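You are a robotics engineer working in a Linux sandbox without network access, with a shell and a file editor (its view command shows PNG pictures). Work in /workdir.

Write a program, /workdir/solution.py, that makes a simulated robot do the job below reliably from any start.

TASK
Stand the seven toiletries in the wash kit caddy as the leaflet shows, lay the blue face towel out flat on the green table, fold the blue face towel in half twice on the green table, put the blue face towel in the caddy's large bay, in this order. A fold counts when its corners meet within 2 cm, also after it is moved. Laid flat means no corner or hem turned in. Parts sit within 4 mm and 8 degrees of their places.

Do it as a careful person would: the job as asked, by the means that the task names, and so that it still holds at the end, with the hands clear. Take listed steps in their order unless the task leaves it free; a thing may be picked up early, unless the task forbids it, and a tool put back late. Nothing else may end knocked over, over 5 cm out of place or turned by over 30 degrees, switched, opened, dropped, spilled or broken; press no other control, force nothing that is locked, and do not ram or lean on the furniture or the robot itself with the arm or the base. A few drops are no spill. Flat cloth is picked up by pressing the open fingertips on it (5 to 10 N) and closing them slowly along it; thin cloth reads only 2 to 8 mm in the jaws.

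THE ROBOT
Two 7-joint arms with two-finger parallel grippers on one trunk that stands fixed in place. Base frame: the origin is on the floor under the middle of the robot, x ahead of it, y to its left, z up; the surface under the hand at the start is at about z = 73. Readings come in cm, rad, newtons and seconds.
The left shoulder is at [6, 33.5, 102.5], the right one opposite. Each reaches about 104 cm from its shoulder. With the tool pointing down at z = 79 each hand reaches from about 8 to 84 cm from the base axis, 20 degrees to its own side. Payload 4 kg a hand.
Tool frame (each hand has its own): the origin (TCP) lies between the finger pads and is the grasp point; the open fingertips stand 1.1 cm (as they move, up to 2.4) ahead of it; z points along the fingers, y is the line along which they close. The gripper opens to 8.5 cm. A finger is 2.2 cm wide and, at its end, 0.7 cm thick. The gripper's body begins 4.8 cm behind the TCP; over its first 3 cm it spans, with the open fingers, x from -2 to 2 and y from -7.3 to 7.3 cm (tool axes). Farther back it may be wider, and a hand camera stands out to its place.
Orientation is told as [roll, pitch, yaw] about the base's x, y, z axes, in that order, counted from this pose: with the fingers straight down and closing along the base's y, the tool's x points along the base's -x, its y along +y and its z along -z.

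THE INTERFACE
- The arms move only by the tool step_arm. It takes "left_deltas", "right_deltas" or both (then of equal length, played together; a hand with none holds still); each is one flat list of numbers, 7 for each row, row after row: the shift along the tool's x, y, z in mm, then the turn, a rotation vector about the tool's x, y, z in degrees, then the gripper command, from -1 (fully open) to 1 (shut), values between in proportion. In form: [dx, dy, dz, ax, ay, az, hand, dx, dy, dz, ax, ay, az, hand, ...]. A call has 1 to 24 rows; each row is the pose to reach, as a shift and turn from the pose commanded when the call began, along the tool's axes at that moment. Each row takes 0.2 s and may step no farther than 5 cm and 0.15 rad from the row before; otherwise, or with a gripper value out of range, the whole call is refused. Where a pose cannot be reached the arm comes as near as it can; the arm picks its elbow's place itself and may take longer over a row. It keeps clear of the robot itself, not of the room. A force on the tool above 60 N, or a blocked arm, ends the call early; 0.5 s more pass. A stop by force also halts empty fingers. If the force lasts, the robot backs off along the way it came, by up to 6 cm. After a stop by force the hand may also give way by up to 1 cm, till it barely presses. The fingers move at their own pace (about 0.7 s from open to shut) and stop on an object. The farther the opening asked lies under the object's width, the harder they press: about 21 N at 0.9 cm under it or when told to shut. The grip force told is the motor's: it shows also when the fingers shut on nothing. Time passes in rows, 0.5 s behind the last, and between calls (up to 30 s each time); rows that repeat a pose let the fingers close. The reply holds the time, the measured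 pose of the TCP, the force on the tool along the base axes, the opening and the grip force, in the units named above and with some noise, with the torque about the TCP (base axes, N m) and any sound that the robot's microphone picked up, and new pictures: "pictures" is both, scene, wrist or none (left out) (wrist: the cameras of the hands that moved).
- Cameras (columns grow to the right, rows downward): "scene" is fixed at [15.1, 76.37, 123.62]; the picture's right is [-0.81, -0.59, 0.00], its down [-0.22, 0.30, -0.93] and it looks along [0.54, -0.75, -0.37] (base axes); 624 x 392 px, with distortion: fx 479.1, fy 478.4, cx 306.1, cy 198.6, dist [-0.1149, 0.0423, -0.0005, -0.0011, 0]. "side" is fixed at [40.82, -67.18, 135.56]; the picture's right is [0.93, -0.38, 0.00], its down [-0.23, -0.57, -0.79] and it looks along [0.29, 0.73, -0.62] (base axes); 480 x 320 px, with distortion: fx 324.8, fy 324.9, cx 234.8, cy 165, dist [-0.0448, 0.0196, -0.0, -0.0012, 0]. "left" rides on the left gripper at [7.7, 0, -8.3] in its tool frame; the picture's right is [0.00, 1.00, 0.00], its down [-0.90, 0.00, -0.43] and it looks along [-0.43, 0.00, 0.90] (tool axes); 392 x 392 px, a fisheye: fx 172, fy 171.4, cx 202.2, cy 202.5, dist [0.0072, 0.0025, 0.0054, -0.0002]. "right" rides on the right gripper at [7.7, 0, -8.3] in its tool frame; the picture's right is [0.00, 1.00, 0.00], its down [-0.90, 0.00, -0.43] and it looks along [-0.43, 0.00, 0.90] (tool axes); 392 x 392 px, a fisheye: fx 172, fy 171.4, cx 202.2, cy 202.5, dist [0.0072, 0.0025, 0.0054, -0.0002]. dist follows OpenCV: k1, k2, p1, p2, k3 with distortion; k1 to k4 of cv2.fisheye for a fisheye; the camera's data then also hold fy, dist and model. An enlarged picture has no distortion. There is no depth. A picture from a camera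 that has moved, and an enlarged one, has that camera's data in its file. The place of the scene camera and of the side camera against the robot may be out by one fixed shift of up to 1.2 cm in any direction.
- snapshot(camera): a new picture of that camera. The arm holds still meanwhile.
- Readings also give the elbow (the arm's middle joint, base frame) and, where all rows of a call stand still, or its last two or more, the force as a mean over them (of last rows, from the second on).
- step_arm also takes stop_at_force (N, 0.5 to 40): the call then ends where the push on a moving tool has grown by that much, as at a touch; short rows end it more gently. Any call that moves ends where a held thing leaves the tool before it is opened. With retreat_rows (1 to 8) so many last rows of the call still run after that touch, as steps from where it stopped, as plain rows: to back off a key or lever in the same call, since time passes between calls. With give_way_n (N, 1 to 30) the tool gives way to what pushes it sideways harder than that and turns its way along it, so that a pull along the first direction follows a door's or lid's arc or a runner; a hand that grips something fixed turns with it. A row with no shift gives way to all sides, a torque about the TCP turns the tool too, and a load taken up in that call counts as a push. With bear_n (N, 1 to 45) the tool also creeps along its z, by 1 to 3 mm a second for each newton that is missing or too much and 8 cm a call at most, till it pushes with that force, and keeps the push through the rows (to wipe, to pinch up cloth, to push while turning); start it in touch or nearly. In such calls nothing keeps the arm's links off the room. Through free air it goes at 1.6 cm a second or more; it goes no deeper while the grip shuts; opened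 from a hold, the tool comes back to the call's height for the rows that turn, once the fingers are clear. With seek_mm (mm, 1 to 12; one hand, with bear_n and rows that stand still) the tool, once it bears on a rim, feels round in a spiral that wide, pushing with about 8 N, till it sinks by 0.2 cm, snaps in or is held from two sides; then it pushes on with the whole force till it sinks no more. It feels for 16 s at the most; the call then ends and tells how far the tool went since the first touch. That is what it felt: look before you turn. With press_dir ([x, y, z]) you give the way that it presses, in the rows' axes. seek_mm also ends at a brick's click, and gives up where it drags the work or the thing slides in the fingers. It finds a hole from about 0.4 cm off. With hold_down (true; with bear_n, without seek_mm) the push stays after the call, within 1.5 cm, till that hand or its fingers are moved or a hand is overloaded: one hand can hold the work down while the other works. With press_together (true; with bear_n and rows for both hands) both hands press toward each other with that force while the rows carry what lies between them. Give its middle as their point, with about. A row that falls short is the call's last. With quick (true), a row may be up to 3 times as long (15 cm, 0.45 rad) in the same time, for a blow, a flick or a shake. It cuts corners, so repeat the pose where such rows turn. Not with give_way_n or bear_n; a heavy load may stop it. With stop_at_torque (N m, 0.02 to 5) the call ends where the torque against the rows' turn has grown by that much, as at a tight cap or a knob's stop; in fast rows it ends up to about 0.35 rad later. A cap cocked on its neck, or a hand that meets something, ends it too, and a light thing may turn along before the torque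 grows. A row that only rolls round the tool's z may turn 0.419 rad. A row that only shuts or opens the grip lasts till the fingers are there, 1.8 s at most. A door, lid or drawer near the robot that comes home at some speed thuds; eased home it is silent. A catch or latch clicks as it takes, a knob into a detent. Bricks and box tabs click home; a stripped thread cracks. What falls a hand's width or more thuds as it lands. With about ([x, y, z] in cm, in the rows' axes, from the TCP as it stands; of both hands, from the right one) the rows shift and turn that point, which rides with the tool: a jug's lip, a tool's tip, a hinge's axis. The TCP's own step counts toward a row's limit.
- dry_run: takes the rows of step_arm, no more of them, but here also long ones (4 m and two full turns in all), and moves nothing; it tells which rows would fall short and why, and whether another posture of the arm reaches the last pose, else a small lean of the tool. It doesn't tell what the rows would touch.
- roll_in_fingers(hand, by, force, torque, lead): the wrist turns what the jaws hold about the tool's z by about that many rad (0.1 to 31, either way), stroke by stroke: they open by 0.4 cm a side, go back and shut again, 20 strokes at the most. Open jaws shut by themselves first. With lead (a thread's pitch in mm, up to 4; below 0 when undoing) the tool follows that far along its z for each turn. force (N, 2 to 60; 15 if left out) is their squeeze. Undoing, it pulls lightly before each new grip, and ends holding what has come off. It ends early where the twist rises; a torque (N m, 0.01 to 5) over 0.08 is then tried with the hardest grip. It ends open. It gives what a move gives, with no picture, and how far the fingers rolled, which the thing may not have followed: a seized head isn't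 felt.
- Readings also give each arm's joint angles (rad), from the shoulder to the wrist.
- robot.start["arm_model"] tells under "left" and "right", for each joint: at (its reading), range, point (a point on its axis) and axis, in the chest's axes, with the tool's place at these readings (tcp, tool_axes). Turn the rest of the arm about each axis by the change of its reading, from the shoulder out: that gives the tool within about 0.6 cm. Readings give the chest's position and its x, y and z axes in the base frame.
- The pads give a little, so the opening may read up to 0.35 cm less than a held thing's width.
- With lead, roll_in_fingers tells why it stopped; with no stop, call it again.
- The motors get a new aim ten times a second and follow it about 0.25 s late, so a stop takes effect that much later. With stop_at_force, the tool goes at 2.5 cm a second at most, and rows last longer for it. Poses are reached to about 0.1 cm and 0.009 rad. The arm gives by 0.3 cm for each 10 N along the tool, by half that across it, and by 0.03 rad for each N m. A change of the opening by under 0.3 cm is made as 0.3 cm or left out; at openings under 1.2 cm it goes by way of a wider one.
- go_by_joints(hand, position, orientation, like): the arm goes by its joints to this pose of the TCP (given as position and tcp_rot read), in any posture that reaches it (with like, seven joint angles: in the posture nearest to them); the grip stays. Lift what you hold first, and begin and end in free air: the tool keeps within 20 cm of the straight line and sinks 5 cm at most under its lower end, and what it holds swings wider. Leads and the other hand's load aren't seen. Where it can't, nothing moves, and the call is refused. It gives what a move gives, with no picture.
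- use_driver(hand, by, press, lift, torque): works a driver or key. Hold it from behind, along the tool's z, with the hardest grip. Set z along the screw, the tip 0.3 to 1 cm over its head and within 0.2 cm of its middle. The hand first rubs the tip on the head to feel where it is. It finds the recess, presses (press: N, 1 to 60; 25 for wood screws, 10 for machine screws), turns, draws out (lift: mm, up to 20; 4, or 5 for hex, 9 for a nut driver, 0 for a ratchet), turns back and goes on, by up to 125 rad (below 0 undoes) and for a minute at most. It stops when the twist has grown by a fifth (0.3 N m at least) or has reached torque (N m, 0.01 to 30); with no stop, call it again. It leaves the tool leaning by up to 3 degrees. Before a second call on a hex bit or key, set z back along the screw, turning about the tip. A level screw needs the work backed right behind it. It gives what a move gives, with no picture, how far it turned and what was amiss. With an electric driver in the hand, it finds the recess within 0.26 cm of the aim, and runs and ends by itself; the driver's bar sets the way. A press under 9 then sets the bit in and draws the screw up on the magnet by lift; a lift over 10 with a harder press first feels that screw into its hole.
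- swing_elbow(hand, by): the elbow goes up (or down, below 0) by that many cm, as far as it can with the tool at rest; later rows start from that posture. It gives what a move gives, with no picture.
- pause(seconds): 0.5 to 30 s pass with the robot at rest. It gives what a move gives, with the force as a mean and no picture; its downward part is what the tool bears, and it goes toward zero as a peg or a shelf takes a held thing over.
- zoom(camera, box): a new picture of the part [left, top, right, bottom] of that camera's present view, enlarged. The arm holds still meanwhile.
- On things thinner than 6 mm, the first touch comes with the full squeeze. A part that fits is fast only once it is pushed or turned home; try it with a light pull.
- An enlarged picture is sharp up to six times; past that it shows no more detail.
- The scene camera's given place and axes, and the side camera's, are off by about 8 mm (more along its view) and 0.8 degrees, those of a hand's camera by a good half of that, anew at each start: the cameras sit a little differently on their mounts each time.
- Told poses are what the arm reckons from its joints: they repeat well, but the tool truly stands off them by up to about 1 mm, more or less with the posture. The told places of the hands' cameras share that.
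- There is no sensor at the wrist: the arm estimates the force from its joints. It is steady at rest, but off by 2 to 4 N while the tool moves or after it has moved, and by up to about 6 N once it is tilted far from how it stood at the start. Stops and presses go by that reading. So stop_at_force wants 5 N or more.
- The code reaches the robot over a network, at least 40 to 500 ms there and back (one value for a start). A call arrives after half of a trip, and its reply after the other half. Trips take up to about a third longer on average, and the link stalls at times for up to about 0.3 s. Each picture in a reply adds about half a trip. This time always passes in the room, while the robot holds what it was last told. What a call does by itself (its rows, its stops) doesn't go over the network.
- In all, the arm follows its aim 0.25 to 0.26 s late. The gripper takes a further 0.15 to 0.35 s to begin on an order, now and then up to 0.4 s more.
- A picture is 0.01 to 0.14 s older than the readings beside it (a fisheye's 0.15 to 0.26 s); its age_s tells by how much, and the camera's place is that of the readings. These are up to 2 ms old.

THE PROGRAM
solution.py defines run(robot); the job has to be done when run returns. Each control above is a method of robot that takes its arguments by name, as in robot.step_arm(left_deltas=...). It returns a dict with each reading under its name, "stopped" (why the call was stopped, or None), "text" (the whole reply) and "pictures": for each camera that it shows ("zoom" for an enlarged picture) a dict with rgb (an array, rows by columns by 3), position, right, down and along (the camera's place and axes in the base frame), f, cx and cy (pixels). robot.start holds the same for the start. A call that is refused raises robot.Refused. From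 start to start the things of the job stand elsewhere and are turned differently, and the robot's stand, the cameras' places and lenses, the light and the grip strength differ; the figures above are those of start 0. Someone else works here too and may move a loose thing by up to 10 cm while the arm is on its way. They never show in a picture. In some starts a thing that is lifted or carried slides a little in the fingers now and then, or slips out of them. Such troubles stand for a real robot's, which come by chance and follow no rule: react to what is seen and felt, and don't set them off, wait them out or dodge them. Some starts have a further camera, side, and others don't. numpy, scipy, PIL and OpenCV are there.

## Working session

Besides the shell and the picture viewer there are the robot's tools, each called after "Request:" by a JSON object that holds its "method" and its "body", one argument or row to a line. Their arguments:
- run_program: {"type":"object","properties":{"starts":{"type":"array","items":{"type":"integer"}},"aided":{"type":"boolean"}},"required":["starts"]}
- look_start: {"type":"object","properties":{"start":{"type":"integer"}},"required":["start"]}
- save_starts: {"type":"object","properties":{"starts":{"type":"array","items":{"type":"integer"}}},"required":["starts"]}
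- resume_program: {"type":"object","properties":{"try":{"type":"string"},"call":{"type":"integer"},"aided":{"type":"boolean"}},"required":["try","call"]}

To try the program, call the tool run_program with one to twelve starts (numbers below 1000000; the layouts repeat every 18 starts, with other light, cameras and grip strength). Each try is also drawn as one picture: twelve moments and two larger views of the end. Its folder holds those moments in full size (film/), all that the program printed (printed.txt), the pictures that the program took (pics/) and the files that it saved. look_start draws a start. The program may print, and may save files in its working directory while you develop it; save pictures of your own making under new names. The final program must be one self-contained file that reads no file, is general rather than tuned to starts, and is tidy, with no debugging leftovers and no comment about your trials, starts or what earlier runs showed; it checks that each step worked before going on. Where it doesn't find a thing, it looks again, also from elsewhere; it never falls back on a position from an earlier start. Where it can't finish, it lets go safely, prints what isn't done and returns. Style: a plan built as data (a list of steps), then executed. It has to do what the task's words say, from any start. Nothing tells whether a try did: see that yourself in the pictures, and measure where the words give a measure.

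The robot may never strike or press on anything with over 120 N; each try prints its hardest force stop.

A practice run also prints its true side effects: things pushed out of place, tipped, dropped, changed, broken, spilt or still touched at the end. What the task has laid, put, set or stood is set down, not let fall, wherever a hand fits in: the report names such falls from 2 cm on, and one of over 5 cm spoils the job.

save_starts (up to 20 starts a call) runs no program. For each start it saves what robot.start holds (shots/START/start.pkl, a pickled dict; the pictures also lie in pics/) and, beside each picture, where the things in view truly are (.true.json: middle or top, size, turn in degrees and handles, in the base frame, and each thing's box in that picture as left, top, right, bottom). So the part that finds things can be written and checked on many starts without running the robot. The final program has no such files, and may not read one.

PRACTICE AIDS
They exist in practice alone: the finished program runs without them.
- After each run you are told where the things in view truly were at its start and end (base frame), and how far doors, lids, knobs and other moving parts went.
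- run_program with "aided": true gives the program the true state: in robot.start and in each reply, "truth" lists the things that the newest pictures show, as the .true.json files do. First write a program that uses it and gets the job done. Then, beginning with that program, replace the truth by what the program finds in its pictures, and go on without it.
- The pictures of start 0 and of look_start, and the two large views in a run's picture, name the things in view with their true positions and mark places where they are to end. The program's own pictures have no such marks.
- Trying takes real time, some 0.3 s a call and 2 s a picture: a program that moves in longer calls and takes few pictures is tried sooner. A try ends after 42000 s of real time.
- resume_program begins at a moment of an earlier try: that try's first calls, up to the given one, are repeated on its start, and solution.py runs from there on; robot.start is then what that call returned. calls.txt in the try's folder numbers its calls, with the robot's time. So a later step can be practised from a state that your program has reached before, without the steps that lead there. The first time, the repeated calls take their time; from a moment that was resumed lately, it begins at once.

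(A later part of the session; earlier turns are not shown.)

```bash
cd /workdir; cat dev/p2_edges.py dev/p3_things.py
```

```text
# ---------------------------------------------------------------- fitting outlines to pictures

def ring(middle, radius, count=32):
    """Points on a level circle, and the directions along it (counterclockwise)."""
    outward = heading(np.linspace(0, 2 * np.pi, count, endpoint=False)).T
    flat = np.zeros((count, 1))
    return np.stack([middle + np.hstack([radius * outward, flat]), np.hstack([left_of(outward.T).T, flat])], 1)


def stroke(start, end, count=8, spare=0.25):
    """Points on a straight edge, and the direction along it."""
    start, end = np.asarray(start, float), np.asarray(end, float)
    along = unit(end - start)
    points = np.linspace(start + spare * along, end - spare * along, count)
    return np.stack([points, np.tile(along, (count, 1))], 1)


def rectangle(middle, size, count=8, spare=0.25):
    corners = middle + np.array([[1, -1, 0], [1, 1, 0], [-1, 1, 0], [-1, -1, 0]]) * [size[0] / 2, size[1] / 2, 0]
    return np.vstack([stroke(corners[k - 1], corners[k], count, spare) for k in range(4)])


def reverse(outline):
    return outline * [[1.0], [-1.0]]


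def placed(outline, origin, axes):
    return outline @ axes.T + [origin, np.zeros(3)]


class Trace:
    """Where a picture shows an outline: the first clear step of colour, coming from its left side."""

    def __init__(self, view, outline, reach):
        points = outline[:, 0]
        pixels = view.project(points)
        along = view.project(points + 0.01 * outline[:, 1]) - pixels
        self.across = -left_of(-along.T).T / np.linalg.norm(along, axis=1, keepdims=True)
        self.scale = np.abs((points - view.place) @ view.axes[:, 2]) / view.focal[0]
        span = int(np.clip(reach / np.median(self.scale), 2, 60)) + 3
        steps = np.arange(-span, span + 1)
        lines = pixels[:, None] + steps[:, None] * self.across[:, None]
        beside = left_of(self.across.T).T[:, None]
        colours = np.mean([view.sample(lines + k * beside) for k in (-2, -1, 0, 1, 2)], 0)
        change = np.linalg.norm(colours[:, 2:] - colours[:, :-2], axis=2)
        before = np.cumsum(np.maximum(change - 8, 0), 1)
        merit = np.minimum(change, 40 + 0.1 * change)[:, 2:-1] - 0.5 * before[:, :-3]
        rows, best = np.arange(len(points)), merit.argmax(1) + 2
        for _ in range(2):
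            best = np.clip(best + (change[rows, best + 1] > change[rows, best]), 1, change.shape[1] - 2)
        low, peak, high = (change[rows, best + k] for k in (-1, 0, 1))
        offset = steps[best + 1] + np.clip(0.5 * (high - low) / np.maximum(2 * peak - low - high, 1e-6), -1, 1)
        self.pixels = pixels + offset[:, None] * self.across
        self.inside = view.shows(lines[:, 0]) & view.shows(lines[:, -1])
        self.found = self.inside & (peak > 12)

    def misses(self, view, outline):
        """How far each point of the outline lies from the traced edge."""
        return ((view.project(outline[:, 0]) - self.pixels) * self.across).sum(1) * self.scale * self.found


def fit_outlines(scene, guess, reaches, spread=None):
    """Tunes the numbers for which scene(numbers) gives pairs of a view and an outline.

    Returns the numbers and the share of the outlines that then lies on an edge.
    """
    numbers = guess = np.array(guess, float)
    weight = 0.0 if spread is None else 0.02 / np.asarray(spread)
    for reach in reaches:
        traces = [Trace(view, outline, reach) for view, outline in scene(numbers)]

        def misses(values):
            return np.concatenate([trace.misses(*pair) for trace, pair in zip(traces, scene(values))])

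        numbers = least_squares(lambda values: np.r_[misses(values), (values - guess) * weight], numbers,
                                loss="cauchy", f_scale=max(0.02, reach / 5), max_nfev=25).x
    found = np.concatenate([trace.found for trace in traces])
    inside = np.concatenate([trace.inside for trace in traces])
    near = np.abs(misses(numbers)) < np.maximum(0.06, np.concatenate([trace.scale for trace in traces]))
    return numbers, float((found & near).sum() / max(inside.sum(), 0.5 * len(inside)))


def sharpness(view, outline, placings):
    """Rates many placings of an outline's points by the steps of colour across it."""
    along = view.project(outline[:, 0] + 0.01 * outline[:, 1]) - view.project(outline[:, 0])
    x, y = left_of(along.T) / np.linalg.norm(along, axis=1)
    down, right = np.gradient(cv2.GaussianBlur(np.sqrt(np.float32(view.rgb)), (0, 0), 1.5), axis=(0, 1))
    tensor = np.dstack([(right * right).sum(2), (right * down).sum(2), (down * down).sum(2)])
    steps = (view.sample(view.project(placings), tensor) * np.column_stack([x * x, 2 * x * y, y * y])).sum(-1)
    return (1 - 0.35 / (np.sqrt(np.abs(steps)) + 0.35)).mean(-1)


def lattice(steps, counts):
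    """All combinations of up to so many steps either way."""
    rows = (step * np.arange(-count, count + 1) for step, count in zip(steps, counts))
    return np.stack(np.meshgrid(*rows), -1).reshape(-1, len(steps))


# ---------------------------------------------------------------- the things of the job

TABLE = 73.0
FLOOR = TABLE + 0.4
RIM = TABLE + 2.4
CAP = 1.4
CADDY_SIZE = (28.2, 19.8)
BAY_MIDDLE, BAY_SIZE = (4.8, 0.0), (17.4, 18.6)
TABLE_GREEN = np.array([0.76, 1.0, 0.89])
COLOURS = {  # hue, how far it may differ, least saturation
    "green": (140, 22, 0.45), "pink": (322, 22, 0.18), "blue": (217, 11, 0.55), "orange": (32, 16, 0.45),
    "purple": (260, 24, 0.25), "red": (2, 16, 0.42), "towel": (200, 14, 0.38), "table": (152, 26, 0.17)}


class Toiletry:
    """A bottle or a box. Its own axes: x along its width, z up from the middle of its foot."""

    def __init__(self, name, colour, size, socket):
        self.name, self.colour, self.size, self.socket = name, colour, np.array(size), socket
        self.height = size[2]
        self.round = name.endswith("bottle")
        self.top_colour = "white" if self.round else colour
        self.foot, self.axes = None, np.eye(3)
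        self.likely, self.stowed = [], False

    def is_lying(self):
        return self.axes[2, 2] < 0.5

    def middle(self):
        return self.foot + self.axes[:, 2] * self.height / 2

    def level_side(self):
        """Which of its own x and y lies level, when it has fallen over."""
        return int(np.abs(self.axes[2, :2]).argmin())

    def section(self, z, scale=1.0, play=0.0):
        if self.round:
            return ring([0.0, 0.0, z], scale * self.size[0] / 2 + play)
        return rectangle([0.0, 0.0, z], scale * self.size[:2] + 2 * play)

    def top(self):
        return self.section(self.height, 0.745) if self.round else self.section(self.height, play=-0.02)

    def outline(self, eye):
        """Its clear edges, seen from a point above and beside it, in its own axes."""
        def facing(section):
            return ((eye - section[:, 0]) * np.cross(section[:, 1], UP)).sum(1) > 0

        base, front = self.section(0.03), facing(self.section(0.0))
        edges = [self.top(), base[front], base[front]]
        if self.round:
            edges.append(self.section(self.height - CAP, 0.75)[front])
        for index in np.flatnonzero(front != np.roll(front, 1)):
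            low = (base[index - 1, 0] + base[index, 0]) / 2
            if not self.round:
                low[:2] = np.sign(low[:2]) * self.size[:2] / 2
            edges.append(stroke(low, low + UP * (self.height - 3.0), 12))
        return np.vstack(edges)

    def face(self, eye):
        """Points all over the side that is turned toward a point, in its own axes."""
        across, z = (grid.ravel() for grid in np.meshgrid(np.linspace(-1, 1, 17), np.arange(0.25, self.height - 0.3, 0.1)))
        if self.round:
            radius = self.size[0] / 2 * np.interp(self.height - z, [CAP, CAP + 0.5, CAP + 1.3], [0.74, 0.88, 1.0])
            return np.vstack([radius * heading(angle_of(eye) + 0.85 * across), z]).T
        front = np.eye(2)[np.abs(eye[:2]).argmax()] * np.sign(eye[:2])
        return np.column_stack([(front + 0.8 * np.outer(across, left_of(front))) * self.size[:2] / 2, z])

    def hull(self):
        """Points all round it, where it now is."""
        rounds = [self.section(z)[:, 0] for z in np.linspace(0.0, self.height, 7)]
        if not self.round:
            rounds.append(block([0, 0, self.height / 2], self.size / 2))
        return np.vstack(rounds) @ self.axes.T + self.foot

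    def stand(self, xy, yaw=0.0, z=TABLE):
        self.foot, self.axes = np.array([xy[0], xy[1], z]), turned([0.0, 0.0, yaw])

    def lying_at(self, xy, yaw, z, side):
        """Its foot and axes when it lies at a place with its top toward yaw."""
        along = np.append(heading(yaw), 0.0)
        axes = np.column_stack([UP, np.cross(along, UP), along] if side else [np.cross(UP, along), UP, along])
        return np.append(xy, z + self.size[1 - side] / 2) - along * self.height / 2, axes


def leaflet():
    """The toiletries in the leaflet's order, each with its socket in the caddy's axes."""
    return [Toiletry("shampoo bottle", "green", (2.8, 2.8, 8.8), (-6.9, 6.6)),
            Toiletry("cologne bottle", "pink", (2.8, 2.8, 8.8), (-6.9, 2.1)),
            Toiletry("mouthwash bottle", "blue", (3.3, 3.3, 7.8), (-6.9, -2.4)),
            Toiletry("lotion bottle", "orange", (2.4, 2.4, 8.0), (-6.9, -6.8)),
            Toiletry("soap box", "purple", (5.0, 2.2, 7.2), (-12.1, 5.6)),
            Toiletry("talc box", "white", (3.8, 2.2, 7.6), (-12.1, -6.0)),
            Toiletry("toothpaste box", "red", (3.0, 2.4, 10.5), (-12.1, -0.6))]


class Caddy:
    """Its own axes: x from the sockets toward the large bay, the origin in its middle."""

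    def __init__(self, toiletries):
        self.toiletries = toiletries
        self.place = np.zeros(3)

    def at(self, spot, z=RIM):
        return np.append(self.place[:2] + turned([0, 0, self.place[2]])[:2, :2] @ spot, z)

    def own(self, points):
        return (np.asarray(points)[..., :2] - self.place[:2]) @ turned([0, 0, self.place[2]])[:2, :2]

    def covers(self, points, margin=0.0):
        return (np.abs(self.own(points)) < np.array(CADDY_SIZE) / 2 + margin).all(-1)

    def in_bay(self, points, margin=0.0):
        return (np.abs(self.own(points) - BAY_MIDDLE) < np.array(BAY_SIZE) / 2 + margin).all(-1)

    def ground(self, xy):
        """The height of what a thing would rest on there."""
        return FLOOR if self.in_bay(xy) else RIM if self.covers(xy) else TABLE

    def hull(self):
        """Points all over its deck and the tops of its walls."""
        spots = lattice(np.array(CADDY_SIZE) / 96, (48, 48))
        spots = spots[(np.abs(spots - BAY_MIDDLE) > np.array(BAY_SIZE) / 2 - 0.1).any(1)]
        return np.array([self.at(spot) for spot in spots[::3]])

    def sockets(self, toiletries):
        return [reverse(placed(thing.section(0.0, play=0.09), [*thing.socket, 0.0], turned([0, 0, np.pi / 2])))
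                for thing in toiletries]

    def edges(self):
        """The rims of the empty sockets and of the deck round them."""
        near, far, half = -CADDY_SIZE[0] / 2, BAY_MIDDLE[0] - BAY_SIZE[0] / 2, CADDY_SIZE[1] / 2
        deck = rectangle([(near + far) / 2, 0.0, 0.0], (far - near, 2 * half), 16, 1.0)
        return np.vstack([deck, *self.sockets(thing for thing in self.toiletries if not thing.stowed)])

    def laid(self, outline, place=None):
        x, y, yaw = self.place if place is None else place
        return placed(outline, [x, y, RIM], turned([0.0, 0.0, yaw]))

    def stencil(self, yaw, cell):
        """How the caddy looks from above: light, with darker sockets, on a dark ground."""
        half = int(19 / cell)
        image = np.zeros((2 * half + 1,) * 2, np.float32)
        shapes = [(rectangle([0, 0, 0], CADDY_SIZE, spare=0.0), 1.0),
                  *((socket, 0.0) for socket in self.sockets(self.toiletries))]
        for outline, value in shapes:
            cells = self.laid(outline, (0.0, 0.0, yaw))[:, 0, 1::-1] / cell + half
            cv2.fillPoly(image, [np.int32(np.round(cells * 16))], value, shift=4)
        return image


class Chart:
    """A level grid of places, rows along x and columns along y."""

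    def __init__(self, low, high, cell):
        self.low, self.cell = np.array(low, float), cell
        self.xy = np.dstack(np.meshgrid(*(np.arange(a, b, cell) for a, b in zip(low, high)), indexing="ij"))

    def at(self, z):
        return np.dstack([self.xy, np.full(self.xy.shape[:2], z)])

    def paint(self, view, z, image=None):
        """What a view shows on this grid at a height, and where it shows anything."""
        points = self.at(z)
        pixels, local = view.project(points), (points - view.place) @ view.axes
        above_fingers = local[..., 1] < 0.16 * local[..., 2]
        return view.sample(pixels, image), view.shows(pixels) & above_fingers

    def blurred(self, image, radius):
        return cv2.GaussianBlur(np.float32(image), (0, 0), radius / self.cell)

    def grown(self, mask, by):
        """The mask, grown or (below 0) shrunk by so much."""
        if by < 0:
            return ~self.grown(~mask, -by)
        return cv2.distanceTransform(np.uint8(~mask), cv2.DIST_L2, 5) * self.cell <= by

    def value(self, image, xy):
        """The image's values at places."""
        return ndimage.map_coordinates(np.float32(image), np.moveaxis((xy - self.low) / self.cell, -1, 0), order=1)

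    def peaks(self, scores, count, apart):
        scores = scores.copy()
        for _ in range(count):
            index = np.unravel_index(scores.argmax(), scores.shape)
            yield self.xy[index], float(scores[index])
            scores[np.linalg.norm(self.xy - self.xy[index], axis=2) < apart] = -np.inf


class Palette:
    """Tells colours apart, with the camera's cast taken out by the green of the table."""

    def __init__(self, table_colour=TABLE_GREEN):
        self.gain = np.float32(TABLE_GREEN * table_colour[1] / table_colour)

    def match(self, view, colour):
        """An image that tells, from 0 to 1, where the view has that colour."""
        rgb = cv2.GaussianBlur(np.float32(view.rgb), (0, 0), 0.6)
        burnt_out = np.clip((rgb.min(2, keepdims=True) - 215) / 30, 0, 1)
        rgb = rgb * (self.gain + burnt_out * (1 - self.gain)) / 255
        hue, saturation, value = np.moveaxis(cv2.cvtColor(rgb, cv2.COLOR_RGB2HSV), -1, 0)
        if colour == "white":
            bright = np.clip(1.1 * np.median(value), 0.3, 0.45)
            return np.clip((0.2 - saturation) / 0.06, 0, 1) * np.clip((value - bright) / 0.12, 0, 1)
        middle, width, least = COLOURS[colour]
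        return (np.clip(3 - 3 * np.abs(wrapped(hue - middle, 360)) / (1.2 * width), 0, 1)
                * np.clip((saturation - least) / 0.1 + 0.5, 0, 1) * (value > 0.12))


def spot_caddy(caddy, view):
    """The caddy's rough place in a wide picture, and how well it matches."""
    chart = Chart((10, -75), (105, 45), 0.3)
    colours, seen = chart.paint(view, RIM)
    light = colours.min(2)
    light = np.where(seen, light, np.median(light[seen])).astype(np.float32)
    light = chart.blurred(light, 0.2) - 0.8 * chart.blurred(light, 2.5)
    best = (-1.0, None)
    for yaw in np.arange(-np.pi, np.pi, 0.04):
        stencil = caddy.stencil(yaw, chart.cell)
        stencil = chart.blurred(stencil, 0.2) - 0.8 * chart.blurred(stencil, 2.5)
        _, score, _, (column, row) = cv2.minMaxLoc(cv2.matchTemplate(light, stencil, cv2.TM_CCOEFF_NORMED))
        if score > best[0]:
            best = (score, np.append(chart.xy[row + len(stencil) // 2, column + len(stencil) // 2], yaw))
    return best[1], best[0]


def standing_scores(thing, views, chart, palette):
    """For each place, how much the views look as if the thing stood there."""
    tops, bodies, shadows, counts = [], [], [], []
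    radius = 0.37 * thing.size[0] if thing.round else 0.5 * thing.size[1]
    for view in views:
        colour = palette.match(view, thing.colour)
        top, seen = chart.paint(view, TABLE + thing.height, palette.match(view, thing.top_colour))
        tops.append(seen * (chart.blurred(top, 0.6 * radius) - 0.7 * chart.blurred(top, 1.2 * thing.size[0])))
        column = [chart.paint(view, TABLE + z, colour)[0] for z in np.linspace(1, thing.height - 1.5, 4)]
        bodies.append(seen * chart.blurred(np.mean(column, 0), 0.5 * thing.size[1]))
        shadows.append(np.where(seen, top, 1.0))
        counts.append(seen)
    count = np.maximum(np.sum(counts, 0), 1.5)
    common = chart.blurred(np.min(shadows, 0) * np.any(counts, 0), 1.2)
    around = np.max([np.roll(common, np.round(5.5 * heading(angle) / chart.cell).astype(int), (0, 1))
                     for angle in np.arange(0, 2 * np.pi, 0.5)], 0)
    return np.maximum(np.sum(tops, 0) / count, 0) * np.sqrt(np.sum(bodies, 0) / count) * (1 - 0.85 * around)


def colour_scores(thing, views, chart, palette):
    """For each place, how much the views agree that the thing's colour lies there."""
    colours, seen = zip(*(chart.paint(view, TABLE + 1.8, palette.match(view, thing.colour)) for view in views))
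    return chart.blurred(np.sum(np.multiply(colours, seen), 0) / np.maximum(np.sum(seen, 0), 1.5), 1.0)


def edges_in(chart, view, z, width):
    """From 0 to 1, where on a chart a view shows steps of colour."""
    colours = chart.blurred(chart.paint(view, z)[0], chart.cell)
    slope = np.linalg.norm(np.gradient(colours, axis=(0, 1)), axis=(0, 3))
    return chart.blurred(np.minimum(slope, 8.0) / 8.0, width)


def best_placing(chart, border, yaws, rate):
    """Tries all places and yaws of a figure. rate(mean) scores them by mean(image, the figure's points).

    Returns the best x, y and yaw, and all that `rate` gives there; its first item is the score.
    """
    half, best = int(border / chart.cell), None
    rows, columns = np.array(chart.xy.shape[:2]) - 2 * half
    for yaw in yaws:
        def mean(image, points):
            cells = np.round(points[:, :2] @ turned([0, 0, yaw])[:2, :2].T / chart.cell).astype(int) + half
            return np.mean([image[a:a + rows, b:b + columns] for a, b in cells], 0)

        rated = np.array(rate(mean))
        row, column = np.unravel_index(rated[0].argmax(), (rows, columns))
        if best is None or rated[0, row, column] > best[1][0]:
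            best = np.append(chart.xy[row + half, column + half], yaw), rated[:, row, column]
    return best


def fit_lying(thing, view, palette, xy, z, search):
    """Fits the thing, fallen over, near a place. Returns its foot and axes, or None."""
    chart, fits = Chart(xy - search - 6.5, xy + search + 6.5, 0.12), []
    for side in (0,) if thing.round else (0, 1):
        top = z + (thing.size[0] / 2 if thing.round else thing.size[1 - side])
        edges, colour = edges_in(chart, view, top, 0.14), chart.paint(view, top, palette.match(view, thing.colour))[0]
        size = np.array([thing.height - CAP * thing.round, thing.size[side]])
        border, outer = (rectangle(np.zeros(3), size + more, 7, 0.4)[:, 0] for more in (0.0, 1.1))

        def rate(mean):
            sides = [mean(edges, points) for points in np.split(border, 4)]
            inside = mean(colour, border * [0.8, 0.6, 0.0])
            contrast = np.min(sides, 0) if thing.colour == "white" else inside - mean(colour, outer)
            return np.mean(sides, 0) + inside + contrast, np.mean(sides, 0), inside, contrast

        found, rated = best_placing(chart, 6.5, np.arange(0, np.pi, 0.05), rate)
        log('fit_lying',thing.name,side,found,rated)  #DBG
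        if (rated[1:] > [0.4, 0.4, 0.33]).all():
            fits.append((rated[0], found, side))
    if not fits:
        return None
    _, (*xy, yaw), side = max(fits, key=lambda fit: fit[0])
    ways = [thing.lying_at(xy + heading(way) * CAP / 2 * thing.round, way, z, side) for way in (yaw, yaw + np.pi)]
    return max(ways, key=lambda way: right_way_round(thing, view, *way))


def right_way_round(thing, view, foot, axes):
    """How much a view shows a bottle's white cap, or the dark band at a box's foot, where the pose has it."""
    def median(image, low, high):
        if thing.round:
            across, face = [0.2 * thing.size[0], 0, 0], [0, 0.37 * thing.size[0], 0]
        else:
            across, face = [0.42 * thing.size[0], 0, 0], [0, np.sign((view.place - foot) @ axes[:, 1]) * thing.size[1] / 2, 0]
        points = [face + np.multiply(across, share) + z * UP
                  for share in np.linspace(-1, 1, 9) for z in np.linspace(low, high, 5)]
        return np.median(view.sample(view.project(np.array(points) @ axes.T + foot), image))

    light = np.log(np.float32(view.rgb).min(2) + 10)
    if thing.round:
        log('cap',median(light, thing.height - 1.1, thing.height - 0.3))  #DBG
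        return median(light, thing.height - 1.1, thing.height - 0.3)
    light = np.log(np.float32(view.rgb).max(2) + 10)
    log('band',median(light, 2.1, 2.9) - median(light, 0.25, 0.9))  #DBG
    return median(light, 2.1, 2.9) - median(light, 0.25, 0.9)


def fit_standing(thing, view, palette, xy, z=TABLE, search=2.5):
    """Fits the thing's top near a place. Returns x, y and yaw, or None if it does not stand there."""
    chart = Chart(np.array(xy) - search - 4, np.array(xy) + search + 4, 0.06)
    edges, rim = edges_in(chart, view, z + thing.height, 0.08), thing.top()[:, 0]
    lid = chart.paint(view, z + thing.height, palette.match(view, thing.top_colour))[0]
    rough, _ = best_placing(chart, 4.0, [0.0] if thing.round else np.arange(0, np.pi, 0.06),
                            lambda mean: [mean(edges, rim) + mean(lid - edges, 0.8 * rim) - 0.3 * mean(lid, 1.25 * rim)])
    found, share = fit_outlines(
        lambda p: [(view, placed(thing.top(), [p[0], p[1], z], turned([0, 0, p[2]])))],
        rough, (0.2, 0.12), spread=(1, 1, 0.01 if thing.round else 1))
    log('fit_standing',thing.name,found,round(share,2))  #DBG
    fits = share > (0.45 if thing.round else 0.6)
    return found if fits and shows_colours(thing, view, palette, [*found[:2], z], found[2]) else None


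def shows_colours(thing, view, palette, foot, yaw):
    """Whether the view has the thing's colours where it would stand."""
    def share(points, colour):
        return view.sample(view.project(points @ turned([0, 0, yaw]).T + foot), palette.match(view, colour)).mean()

    body = np.vstack([thing.section(thing.height - depth, 0.93)[:, 0] for depth in (2.7, 4.0)])
    log('colours',round(share(thing.top()[:, 0] * [0.7, 0.7, 1], thing.top_colour),2),round(share(body, thing.colour),2))  #DBG
    return (share(thing.top()[:, 0] * [0.7, 0.7, 1], thing.top_colour) > 0.65
            and (not thing.round or share(body, thing.colour) > 0.06))


def still_stands(thing, view, palette):
    """Whether a close view shows the thing's top where it was measured."""
    top = placed(thing.top(), thing.foot, thing.axes)
    _, share = fit_outlines(lambda p: [(view, placed(top, [*p, 0.0], np.eye(3)))], (0, 0), (0.3, 0.12), spread=(1, 1))
    inside = (top[:, 0] + top[:, 0].mean(0)) / 2
    log('still',round(share,2),view.sample(view.project(inside), palette.match(view, "table")).mean())  #DBG
    return share > 0.45 and view.sample(view.project(inside), palette.match(view, "table")).mean() < 0.6


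def fit_gripped(thing, view):
    """The foot of a thing that stands between the closed fingers, as the hand's camera sees it."""
    outline = placed(thing.outline((view.place - thing.foot) @ thing.axes), thing.foot, thing.axes)
    shifts = lattice((0.02, 0.02, 0.0), (15, 15, 0))
    scores = sharpness(view, outline, outline[:, 0] + shifts[:, None])
    return thing.foot + shifts[np.argmax(scores - 0.25 * np.linalg.norm(shifts, axis=1))]


def print_of(view, points):
    """The fine pattern, such as lettering, that a view shows at the points; scaled to unit length."""
    scale = np.linalg.norm(points.reshape(-1, 3)[0] - view.place) / view.focal[0]
    image = np.sqrt(np.float32(view.rgb)).mean(2)
    image = cv2.GaussianBlur(image, (0, 0), 0.04 / scale) - cv2.GaussianBlur(image, (0, 0), 0.13 / scale)
    values = np.tanh(view.sample(view.project(points), image) / 0.5)
    return values / np.linalg.norm(values, axis=-1, keepdims=True)
```

```bash
cd /workdir; cat dev/p4_toiletries.py
```

```text
# ---------------------------------------------------------------- looking round

PARKED = make_pose((35.0, 52.0), 103.0, 0.9)


class Job:
    """The robot and what it knows of the things."""

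    def __init__(self, robot):
        self.body = Body(robot)
        self.left, self.right = (self.body.arms[hand] for hand in HANDS)
        self.toiletries = leaflet()
        self.caddy = Caddy(self.toiletries)
        self.palettes = {hand: Palette() for hand in HANDS}
        self.towel = self.work_place = None

    def rise(self, hand, z):
        arm = self.body.arms[hand]
        if arm.pose[2] < z - 0.5:
            self.body.move({hand: arm.in_reach(make_pose(arm.pose, z, arm.pose[5]))}, within=2.0)

    def go(self, hand, pose, near=None, opening=None):
        """Takes an empty hand to a pose high over the table."""
        arm = self.body.arms[hand]
        pose = arm.in_reach(arm.unwound(pose, near))
        self.rise(hand, min(pose[2], TABLE + 20))
        if abs(pose[5] - arm.pose[5]) > 1.7:
            self.rise(hand, TABLE + 22)
            self.body.swing(hand, arm.in_reach(make_pose(pose, max(pose[2], TABLE + 22), pose[5])))
        self.body.move({hand: pose}, opening)

    def park(self, hand):
        arm = self.body.arms[hand]
        self.rise(hand, PARKED[2] - 6)
        self.body.swing(hand, arm.unwound(PARKED * [1, arm.side, 1, 1, 1, arm.side], near=0.0))

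    def others(self, thing=None):
        return [other.hull() for other in self.toiletries if other is not thing and other.foot is not None]

    def view_from(self, place, yaw, points, hand="right"):
        self.go(hand, self.body.camera_over(hand, place, yaw))
        return self.body.look(hand, points)


def calibrate(job, hand, eyes):
    """Fits the caddy and the true mount of a hand's camera to several views; tells whether they fit."""
    caddy, body = job.caddy, job.body
    deck = caddy.laid(caddy.edges())[:, 0]
    views = [job.view_from(deck.mean(0) + offset, yaw, np.vstack([deck + 2 * UP, deck - 2 * UP]), hand)
             for offset, yaw in eyes]
    caddy_spread = (9, 9, 1) if hand == "right" else (0.01, 0.01, 0.0003)
    values, share = fit_outlines(
        lambda p: [(View(view.picture, p[3:]), caddy.laid(caddy.edges(), p[:3])) for view in views],
        np.r_[caddy.place, np.zeros(6)], (1.2, 0.8, 0.6, 0.4, 0.25, 0.15),
        spread=(*caddy_spread, 0.5, 0.5, 0.5, 0.01, 0.01, 0.01))
    log('calib',hand,values[:6],np.degrees(values[6:]),share)  #DBG
    if share < 0.6:
        return False
    caddy.place, body.camera_error[hand] = values[:3], values[3:]
    chart = Chart(caddy.place[:2] - 25, caddy.place[:2] + 25, 0.5)
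    colours, seen = chart.paint(views[0], TABLE)
    beside = seen & caddy.covers(chart.xy, 6.0) & ~caddy.covers(chart.xy, 2.5)
    greenish = beside & (colours[..., 1] > 1.1 * colours[..., 0]) & (colours[..., 1] > 0.95 * colours[..., 2])
    job.palettes[hand] = Palette(np.median(colours[greenish], 0))
    return True


def find_caddy(job):
    """Finds the caddy with the right hand's camera."""
    eyes = [((-7, 16, 40), -1.2), ((-7, -14, 40), -1.2), ((0, 0, 21), -1.2), ((0, 0, 30), -2.8), ((0, 0, 21), -4.4)]
    for place in ((50, -22, 116), (44, -42, 114), (48, 4, 114), (36, -16, 118)):
        view = job.view_from(place, -1.0, block([place[0] + 8, place[1], TABLE], [28, 28, 0]))
        job.caddy.place, score = spot_caddy(job.caddy, view)
        log('spot',job.caddy.place,score)  #DBG
        if score > 0.3 and calibrate(job, "right", eyes):
            return
    raise Trouble("the caddy was not found")


def match_cameras(job):
    """Brings the left hand's camera into line with the right one."""
    job.park("right")
    calibrate(job, "left", [((0, 20, 36), 3.1), ((0, 8, 32), 4.2), ((0, 12, 22), 3.1), ((0, 6, 28), 1.9)])
    job.park("left")


def follow_caddy(job, view):
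    """Refits the caddy in a view of the right hand; tells whether it was there."""
    caddy, arm = job.caddy, job.right
    gripper = [block([0, 0, -low - 2], [front, half, 2]) @ arm.axes.T + arm.pose[:3]
               for _, front, half, low in gripper_parts(arm.opening)[:3]]
    edges = caddy.edges()
    points = caddy.laid(edges)[:, 0]
    edges = edges[view.shows(view.project(points), 8) & ~view.hides(job.others() + gripper, points)]
    if len(edges) < 6:
        return False
    place, share = fit_outlines(lambda p: [(view, caddy.laid(edges, p))], caddy.place, (0.3, 0.15),
                                spread=(0.1, 0.1, 0.002))
    log('caddy',place-caddy.place,round(share,2),len(edges))  #DBG
    if share > 0.45:
        caddy.place = place
    return share > 0.45


def survey(job, shift=(0.0, 0.0)):
    """Views of the table round the caddy from three places."""
    views = []
    for offset in ((-14, -14), (-19, 4), (-17, 24)):
        place = job.caddy.place[:2] + offset + shift
        place[0] = np.clip(place[0], 36, 54)
        views.append(job.view_from([*place, TABLE + 41], -1.57, block([place[0] + 4, place[1], RIM], [27, 23, 0])))
    return views


def find_toiletries(job, shift=(0.0, 0.0)):
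    """Notes the likely places of all toiletries that are not stowed."""
    views = survey(job, shift)
    chart = Chart(job.caddy.place[:2] - [46, 34], job.caddy.place[:2] + [22, 54], 0.25)
    free = ~job.caddy.covers(chart.xy, 0.5)
    for thing in sorted(job.toiletries, key=lambda thing: thing.colour == "white"):
        if not thing.stowed:
            scores = standing_scores(thing, views, chart, job.palettes["right"]) * free
            peaks = list(chart.peaks(scores, 3, 4.5))
            log('peaks',thing.name,np.array([[*p,s] for p,s in peaks]).ravel())  #DBG
            thing.likely = [xy for xy, score in peaks if score > max(0.05, 0.3 * peaks[0][1])]
            thing.foot = None
            if thing.likely:
                thing.stand(thing.likely[0])
                free &= np.linalg.norm(chart.xy - thing.likely[0], axis=2) > 2.4


# ---------------------------------------------------------------- standing the toiletries in the caddy

def look_down_on(job, thing, xy, yaw, z=TABLE):
    """Measures a standing thing from straight above; tells whether it is there."""
    eye = [*xy, max(z + thing.height + 17, TABLE + 26)]
    view = job.view_from(eye, yaw, block([*xy, z + thing.height], [4.5, 4.5, 0.5]))
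    found = fit_standing(thing, view, job.palettes["right"], xy, z)
    if found is not None:
        thing.stand(found[:2], found[2], z)
    return found is not None


def locate(job, thing):
    for shift in (None, (0, 0), (7, 9), (-6, -9)):
        if shift is not None:
            find_toiletries(job, shift)
        if any(look_down_on(job, thing, xy, job.right.pose[5]) for xy in thing.likely):
            thing.likely = [thing.foot[:2]]
            return
    raise Trouble(f"the {thing.name} was not found")


def gripper_parts(opening):
    """Fingers, knuckles, body and camera: from and to along the tool's x, half width, lowest point."""
    return [(-1.1, 1.1, opening / 2 + 1.3, -2.4), (-1.7, 1.7, opening / 2 + 3.3, 1.7),
            (-2.0, 2.0, max(7.0, opening / 2 + 4.0), 3.5), (2.0, 10.5, 3.0, 6.5)]


def room_for(poses, parts, bodies):
    """The least gap between the parts, at any of the poses or above them, and the bodies."""
    points, gap = np.vstack([np.zeros((1, 3)), *bodies]), 9.0
    for pose in poses:
        x, y, z = ((points - pose[:3]) @ axes_of(pose)).T
        for back, front, half, low in parts:
            beyond = np.maximum([np.maximum(back - x, x - front), np.abs(y) - half, low + z], 0)
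            gap = min(gap, np.sqrt((beyond ** 2).sum(0).min()))
    return gap


def plan_grip(job, thing):
    """The grip with the most room at both ends: its pose, the width held, and the yaw at the socket."""
    arm, caddy, others = job.right, job.caddy, job.others(thing)
    own_yaw = angle_of(thing.axes[:, 0])
    if thing.round:
        ways = [(yaw, thing.size[0], -1.5 * np.pi, 0.0) for yaw in np.arange(-np.pi, np.pi, 0.13)]
    else:
        ways = [(own_yaw + np.pi * k + turn, thing.size[side], end, 0.35 * side)
                for k in (0, 1) for side, turn, end in ((0, np.pi / 2, 0.0), (1, 0.0, -1.5 * np.pi))]
    grips = []
    for yaw, width, end_yaw, cost in ways:
        end_yaw += caddy.place[2]
        for depth in (2.7, 2.0) if thing.round else (2.7, 1.7, 0.7, -0.2):
            pose = arm.unwound(make_pose(thing.foot, thing.foot[2] + thing.height - depth, yaw), end_yaw, slack=0.0)
            pose = arm.in_reach(pose, level=True)
            lean = turned([0, 0, end_yaw - pose[5]])[:2, :2] @ pose[3:5]
            end = make_pose(caddy.at(thing.socket), FLOOR + thing.height - depth, end_yaw, lean)
            room = min(room_for([pose], gripper_parts(width + 1.0), others),
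                       1.5 * room_for([end], gripper_parts(width + 0.7), others))
            in_sight = room_for([pose], [(2.0, 6.0, 0.5, -1.0)], others) > 0.5
            merit = (min(room, 0.9) + 0.1 * min(room, 2) + 0.1 * depth + 0.15 * in_sight - cost
                     - 0.07 * abs(pose[5] - end_yaw) - 2 * np.linalg.norm(lean))
            if room > 0.1 and arm.stretch(pose) == 0:
                grips.append((merit, pose, width, end_yaw))
    if not grips:
        raise Trouble(f"there is no room to take the {thing.name}")
    log('grip',thing.name,max(grips, key=lambda grip: grip[0]))  #DBG
    return max(grips, key=lambda grip: grip[0])[1:]


def settle(job, pose, within=0.04):
    """Nudges the right hand till a point 5 cm beyond its fingers is at its place."""
    arm = job.right
    for _ in range(4):
        miss = arm.pose[:3] + 5 * arm.axes[:, 2] - pose[:3] - 5 * axes_of(pose)[:, 2]
        if np.linalg.norm(miss[:2]) < within and job.body.miss("right", pose) < 0.25:
            break
        job.body.follow({"right": pose}, rows=2)


def pick(job, thing):
    """Grips a standing toiletry; returns the hold and the yaw for its socket."""
    body, arm = job.body, job.right
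    pose, width, end_yaw = plan_grip(job, thing)
    if abs(pose[5] - arm.pose[5]) > 0.7:
        job.go("right", body.camera_over("right", [*thing.foot[:2], body.camera("right").place[2]], pose[5]), pose[5])
        if not look_down_on(job, thing, thing.foot[:2], pose[5], thing.foot[2]):
            raise Trouble(f"the {thing.name} has moved")
        pose, width, end_yaw = plan_grip(job, thing)
    hover = raised(pose, thing.foot[2] + thing.height + 3.2 - pose[2])
    body.move({"right": [arm.in_reach(raised(hover, 4.0)), arm.in_reach(hover)]}, width + 1.0)
    view = body.look("right", block(thing.foot + UP * (thing.height - 1), [3.2, 3.2, 2.0]))
    if not still_stands(thing, view, job.palettes["right"]):
        raise Trouble(f"the {thing.name} has moved")
    body.follow({"right": pose}, step=0.5, stop_at_force=10)
    if body.miss("right", pose) > 0.6:
        raise Trouble(f"the fingers did not get round the {thing.name}")
    settle(job, pose, 0.06)
    body.grip(["right"], width - 0.6, rows=3)
    if not width - 0.4 < arm.opening < width + 0.3:
        raise Trouble(f"the {thing.name} is not in the fingers")
    return Hold(job, thing, width), end_yaw


class Hold:
    """A toiletry in the right hand: its foot and axes in the tool's axes, and the print on its face."""

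    def __init__(self, job, thing, width):
        self.job, self.arm, self.thing, self.width = job, job.right, thing, width
        self.taken_from, self.pattern = thing.foot, None
        view = self.picture()
        if self.in_sight(view):
            thing.foot = fit_gripped(thing, view)
        self.foot, self.axes = (thing.foot - self.arm.pose[:3]) @ self.arm.axes, self.arm.axes.T @ thing.axes
        self.face = (self.face_in(view) - self.arm.pose[:3]) @ self.arm.axes
        log('gripped',self.foot,self.in_sight(view))  #DBG
        self.check(view)

    def picture(self, also=()):
        thing = self.thing
        return self.job.body.look("right", [*(thing.hull() + (thing.hull() - thing.hull().mean(0)) * 0.25), *also])

    def face_in(self, view):
        thing = self.thing
        return thing.face((view.place - thing.foot) @ thing.axes) @ thing.axes.T + thing.foot

    def in_sight(self, view):
        nearer = [hull for hull in self.job.others(self.thing) if (hull.mean(0) - self.thing.foot) @ self.arm.axes[:, 0] > 1]
        return view.hides(nearer, self.face_in(view)).mean() < 0.15

    def carry_along(self):
        """Brings the thing's noted place up to date with the hand's."""
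        self.thing.foot, self.thing.axes = self.arm.pose[:3] + self.arm.axes @ self.foot, self.arm.axes @ self.axes
        if self.arm.opening < self.width - 0.4:
            raise Trouble(f"the {self.thing.name} slipped out of the fingers")
        return self.thing.foot

    def check(self, view):
        """Notes how far the thing has slid along the pads since its print was first seen."""
        def slid(points, slides):
            turns = turned(np.multiply.outer(slides[..., 2], [0.0, 1.0, 0.0]))
            return points @ np.swapaxes(turns, -1, -2) + (slides[..., :2] @ np.eye(3)[[0, 2]])[..., None, :]

        def seen(points):
            return print_of(view, points @ self.arm.axes.T + self.arm.pose[:3])

        if not self.in_sight(view):
            return
        if self.pattern is None:
            self.pattern = seen(self.face)
            return
        best = np.array([0.0, 1.3, 0.0])
        for steps, counts, skip in (((0.12, 0.1, 0.03), (9, 20, 5), 4), ((0.04, 0.04, 0.008), (4, 4, 4), 2),
                                    ((0.015, 0.015, 0.003), (3, 3, 3), 2)):
            slides, pattern = best + lattice(steps, counts), unit(self.pattern[::skip])
            scores = seen(slid(self.face[::skip], slides)) @ pattern
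            best = slides[np.argmax(scores - np.abs(slides) @ [0.08, 0.05, 0.8])]
        log('slide',best*[1,1,57.3],round(scores.max(),2),round(seen(self.face[::skip]) @ pattern,2))  #DBG
        if scores.max() > max(0.5, seen(self.face[::skip]) @ pattern + 0.2):
            self.foot, self.face = slid(self.foot[None], best)[0], slid(self.face, best)
            self.axes = turned([0.0, best[2], 0.0]) @ self.axes
            self.carry_along()
            log('SLID',self.foot)  #DBG

    def pose_for(self, foot, yaw):
        """The tool's pose that stands the thing upright at a place, with the fingers closing as at this yaw."""
        up = self.axes[:, 2]
        across = unit(np.array([0.0, 1.0, 0.0]) - up[1] * up)
        axes = turned([0.0, 0.0, yaw]) @ np.array([np.cross(across, up), across, up])
        return pose_of(foot - axes @ self.foot, axes, yaw)

    def move(self, poses, step=2.0):
        stopped = self.job.body.follow({"right": poses}, step=step)
        self.carry_along()
        if stopped or self.job.body.miss("right", np.atleast_2d(poses)[-1]) > 1.0:
            raise Trouble(stopped or f"the {self.thing.name} could not be carried")

    def lower(self, by, step, force):
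        """Lowers the thing till it bears on something; returns the height of its foot."""
        self.job.body.follow({"right": raised(self.arm.pose, -by)}, step=step, stop_at_force=force)
        return self.carry_along()[2]

    def carry(self, xy, yaw):
        """Carries the thing, no higher than is needed, to stand above a place."""
        others = self.job.others(self.thing)
        radius = np.linalg.norm(self.thing.size[:2]) / 2 if not self.thing.round else self.width / 2
        half = min(radius, self.thing.size[:2].sum() / 2 - self.width / 2) + abs(self.foot[0])
        parts = gripper_parts(self.width) + [(-half, half, self.width / 2, -self.foot[2])]
        here = self.carry_along()
        detours = sorted(((here[:2] + xy) / 2 + shift for shift in lattice((4.0, 4.0), (4, 4))),
                         key=lambda via: np.linalg.norm(via - here[:2]) + np.linalg.norm(via - xy))
        detours = [via for via in detours if (via > np.minimum(here[:2], xy) - 0.1).all() and via[0] < max(here[0], xy[0]) + 4]
        for z in TABLE + np.array([5.4, 8.6, 10.2, 12.0]):
            start, end = raised(self.arm.pose, max(z - here[2], 0.0)), self.pose_for(np.append(xy, z), yaw)
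            need = 0.8 * min(1.2, room_for([start, end], parts, others))
            for via in detours[:25]:
                middle = np.append(via, (start + end)[2:] / 2)
                way = [*np.linspace(start, middle, 16), *np.linspace(middle, end, 16)]
                if all(room_for([pose], parts, others) > need for pose in way):
                    log('carry',z,via)  #DBG
                    return self.move([start, middle, end])
        raise Trouble(f"there is no way for the {self.thing.name}")

    def release(self):
        body, arm = self.job.body, self.arm
        body.grip(["right"], self.width + 0.7, rows=2)
        body.move({"right": arm.in_reach(raised(arm.pose, 6.5), level=True)}, step=1.5)


def insert(job, hold, yaw):
    thing, caddy = hold.thing, job.caddy
    hold.carry(caddy.at(thing.socket)[:2], yaw)
    for gap in (3.0, 0.7):
        pose = hold.pose_for(caddy.at(thing.socket, RIM + gap), yaw)
        hold.move(pose, step=1.0)
        settle(job, pose, 0.1)
        view = hold.picture(block(caddy.at(thing.socket), [5.5, 5.5, 0]))
        hold.carry_along()
        hold.check(view)
        if not follow_caddy(job, view):
            raise Trouble("the caddy has moved")
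    settle(job, hold.pose_for(caddy.at(thing.socket, RIM + 0.3), yaw), 0.03)
    if hold.lower(1.0, 0.15, 7) > RIM - 0.4:
        log('SEEK',thing.foot-caddy.at(thing.socket),job.right.force)  #DBG
        job.body.follow({"right": job.right.pose}, rows=4, bear_n=10, seek_mm=4)
    log('entered',hold.carry_along()-caddy.at(thing.socket),job.right.force)  #DBG
    if hold.lower(hold.carry_along()[2] - FLOOR + 0.1, 0.3, 9) > FLOOR + 0.9:
        raise Trouble(f"the {thing.name} did not go into its socket")
    hold.release()


def is_stowed(job, thing):
    socket = job.caddy.at(thing.socket)[:2]
    thing.stowed = (look_down_on(job, thing, socket, job.right.pose[5], FLOOR)
                    and np.linalg.norm(thing.foot[:2] - socket) < 0.4)
    log('stowed',thing.name,thing.stowed)  #DBG
    return thing.stowed


def stand_in_caddy(job, thing):
    locate(job, thing)
    insert(job, *pick(job, thing))
    if not is_stowed(job, thing):
        raise Trouble(f"the {thing.name} does not stand in its socket")
```

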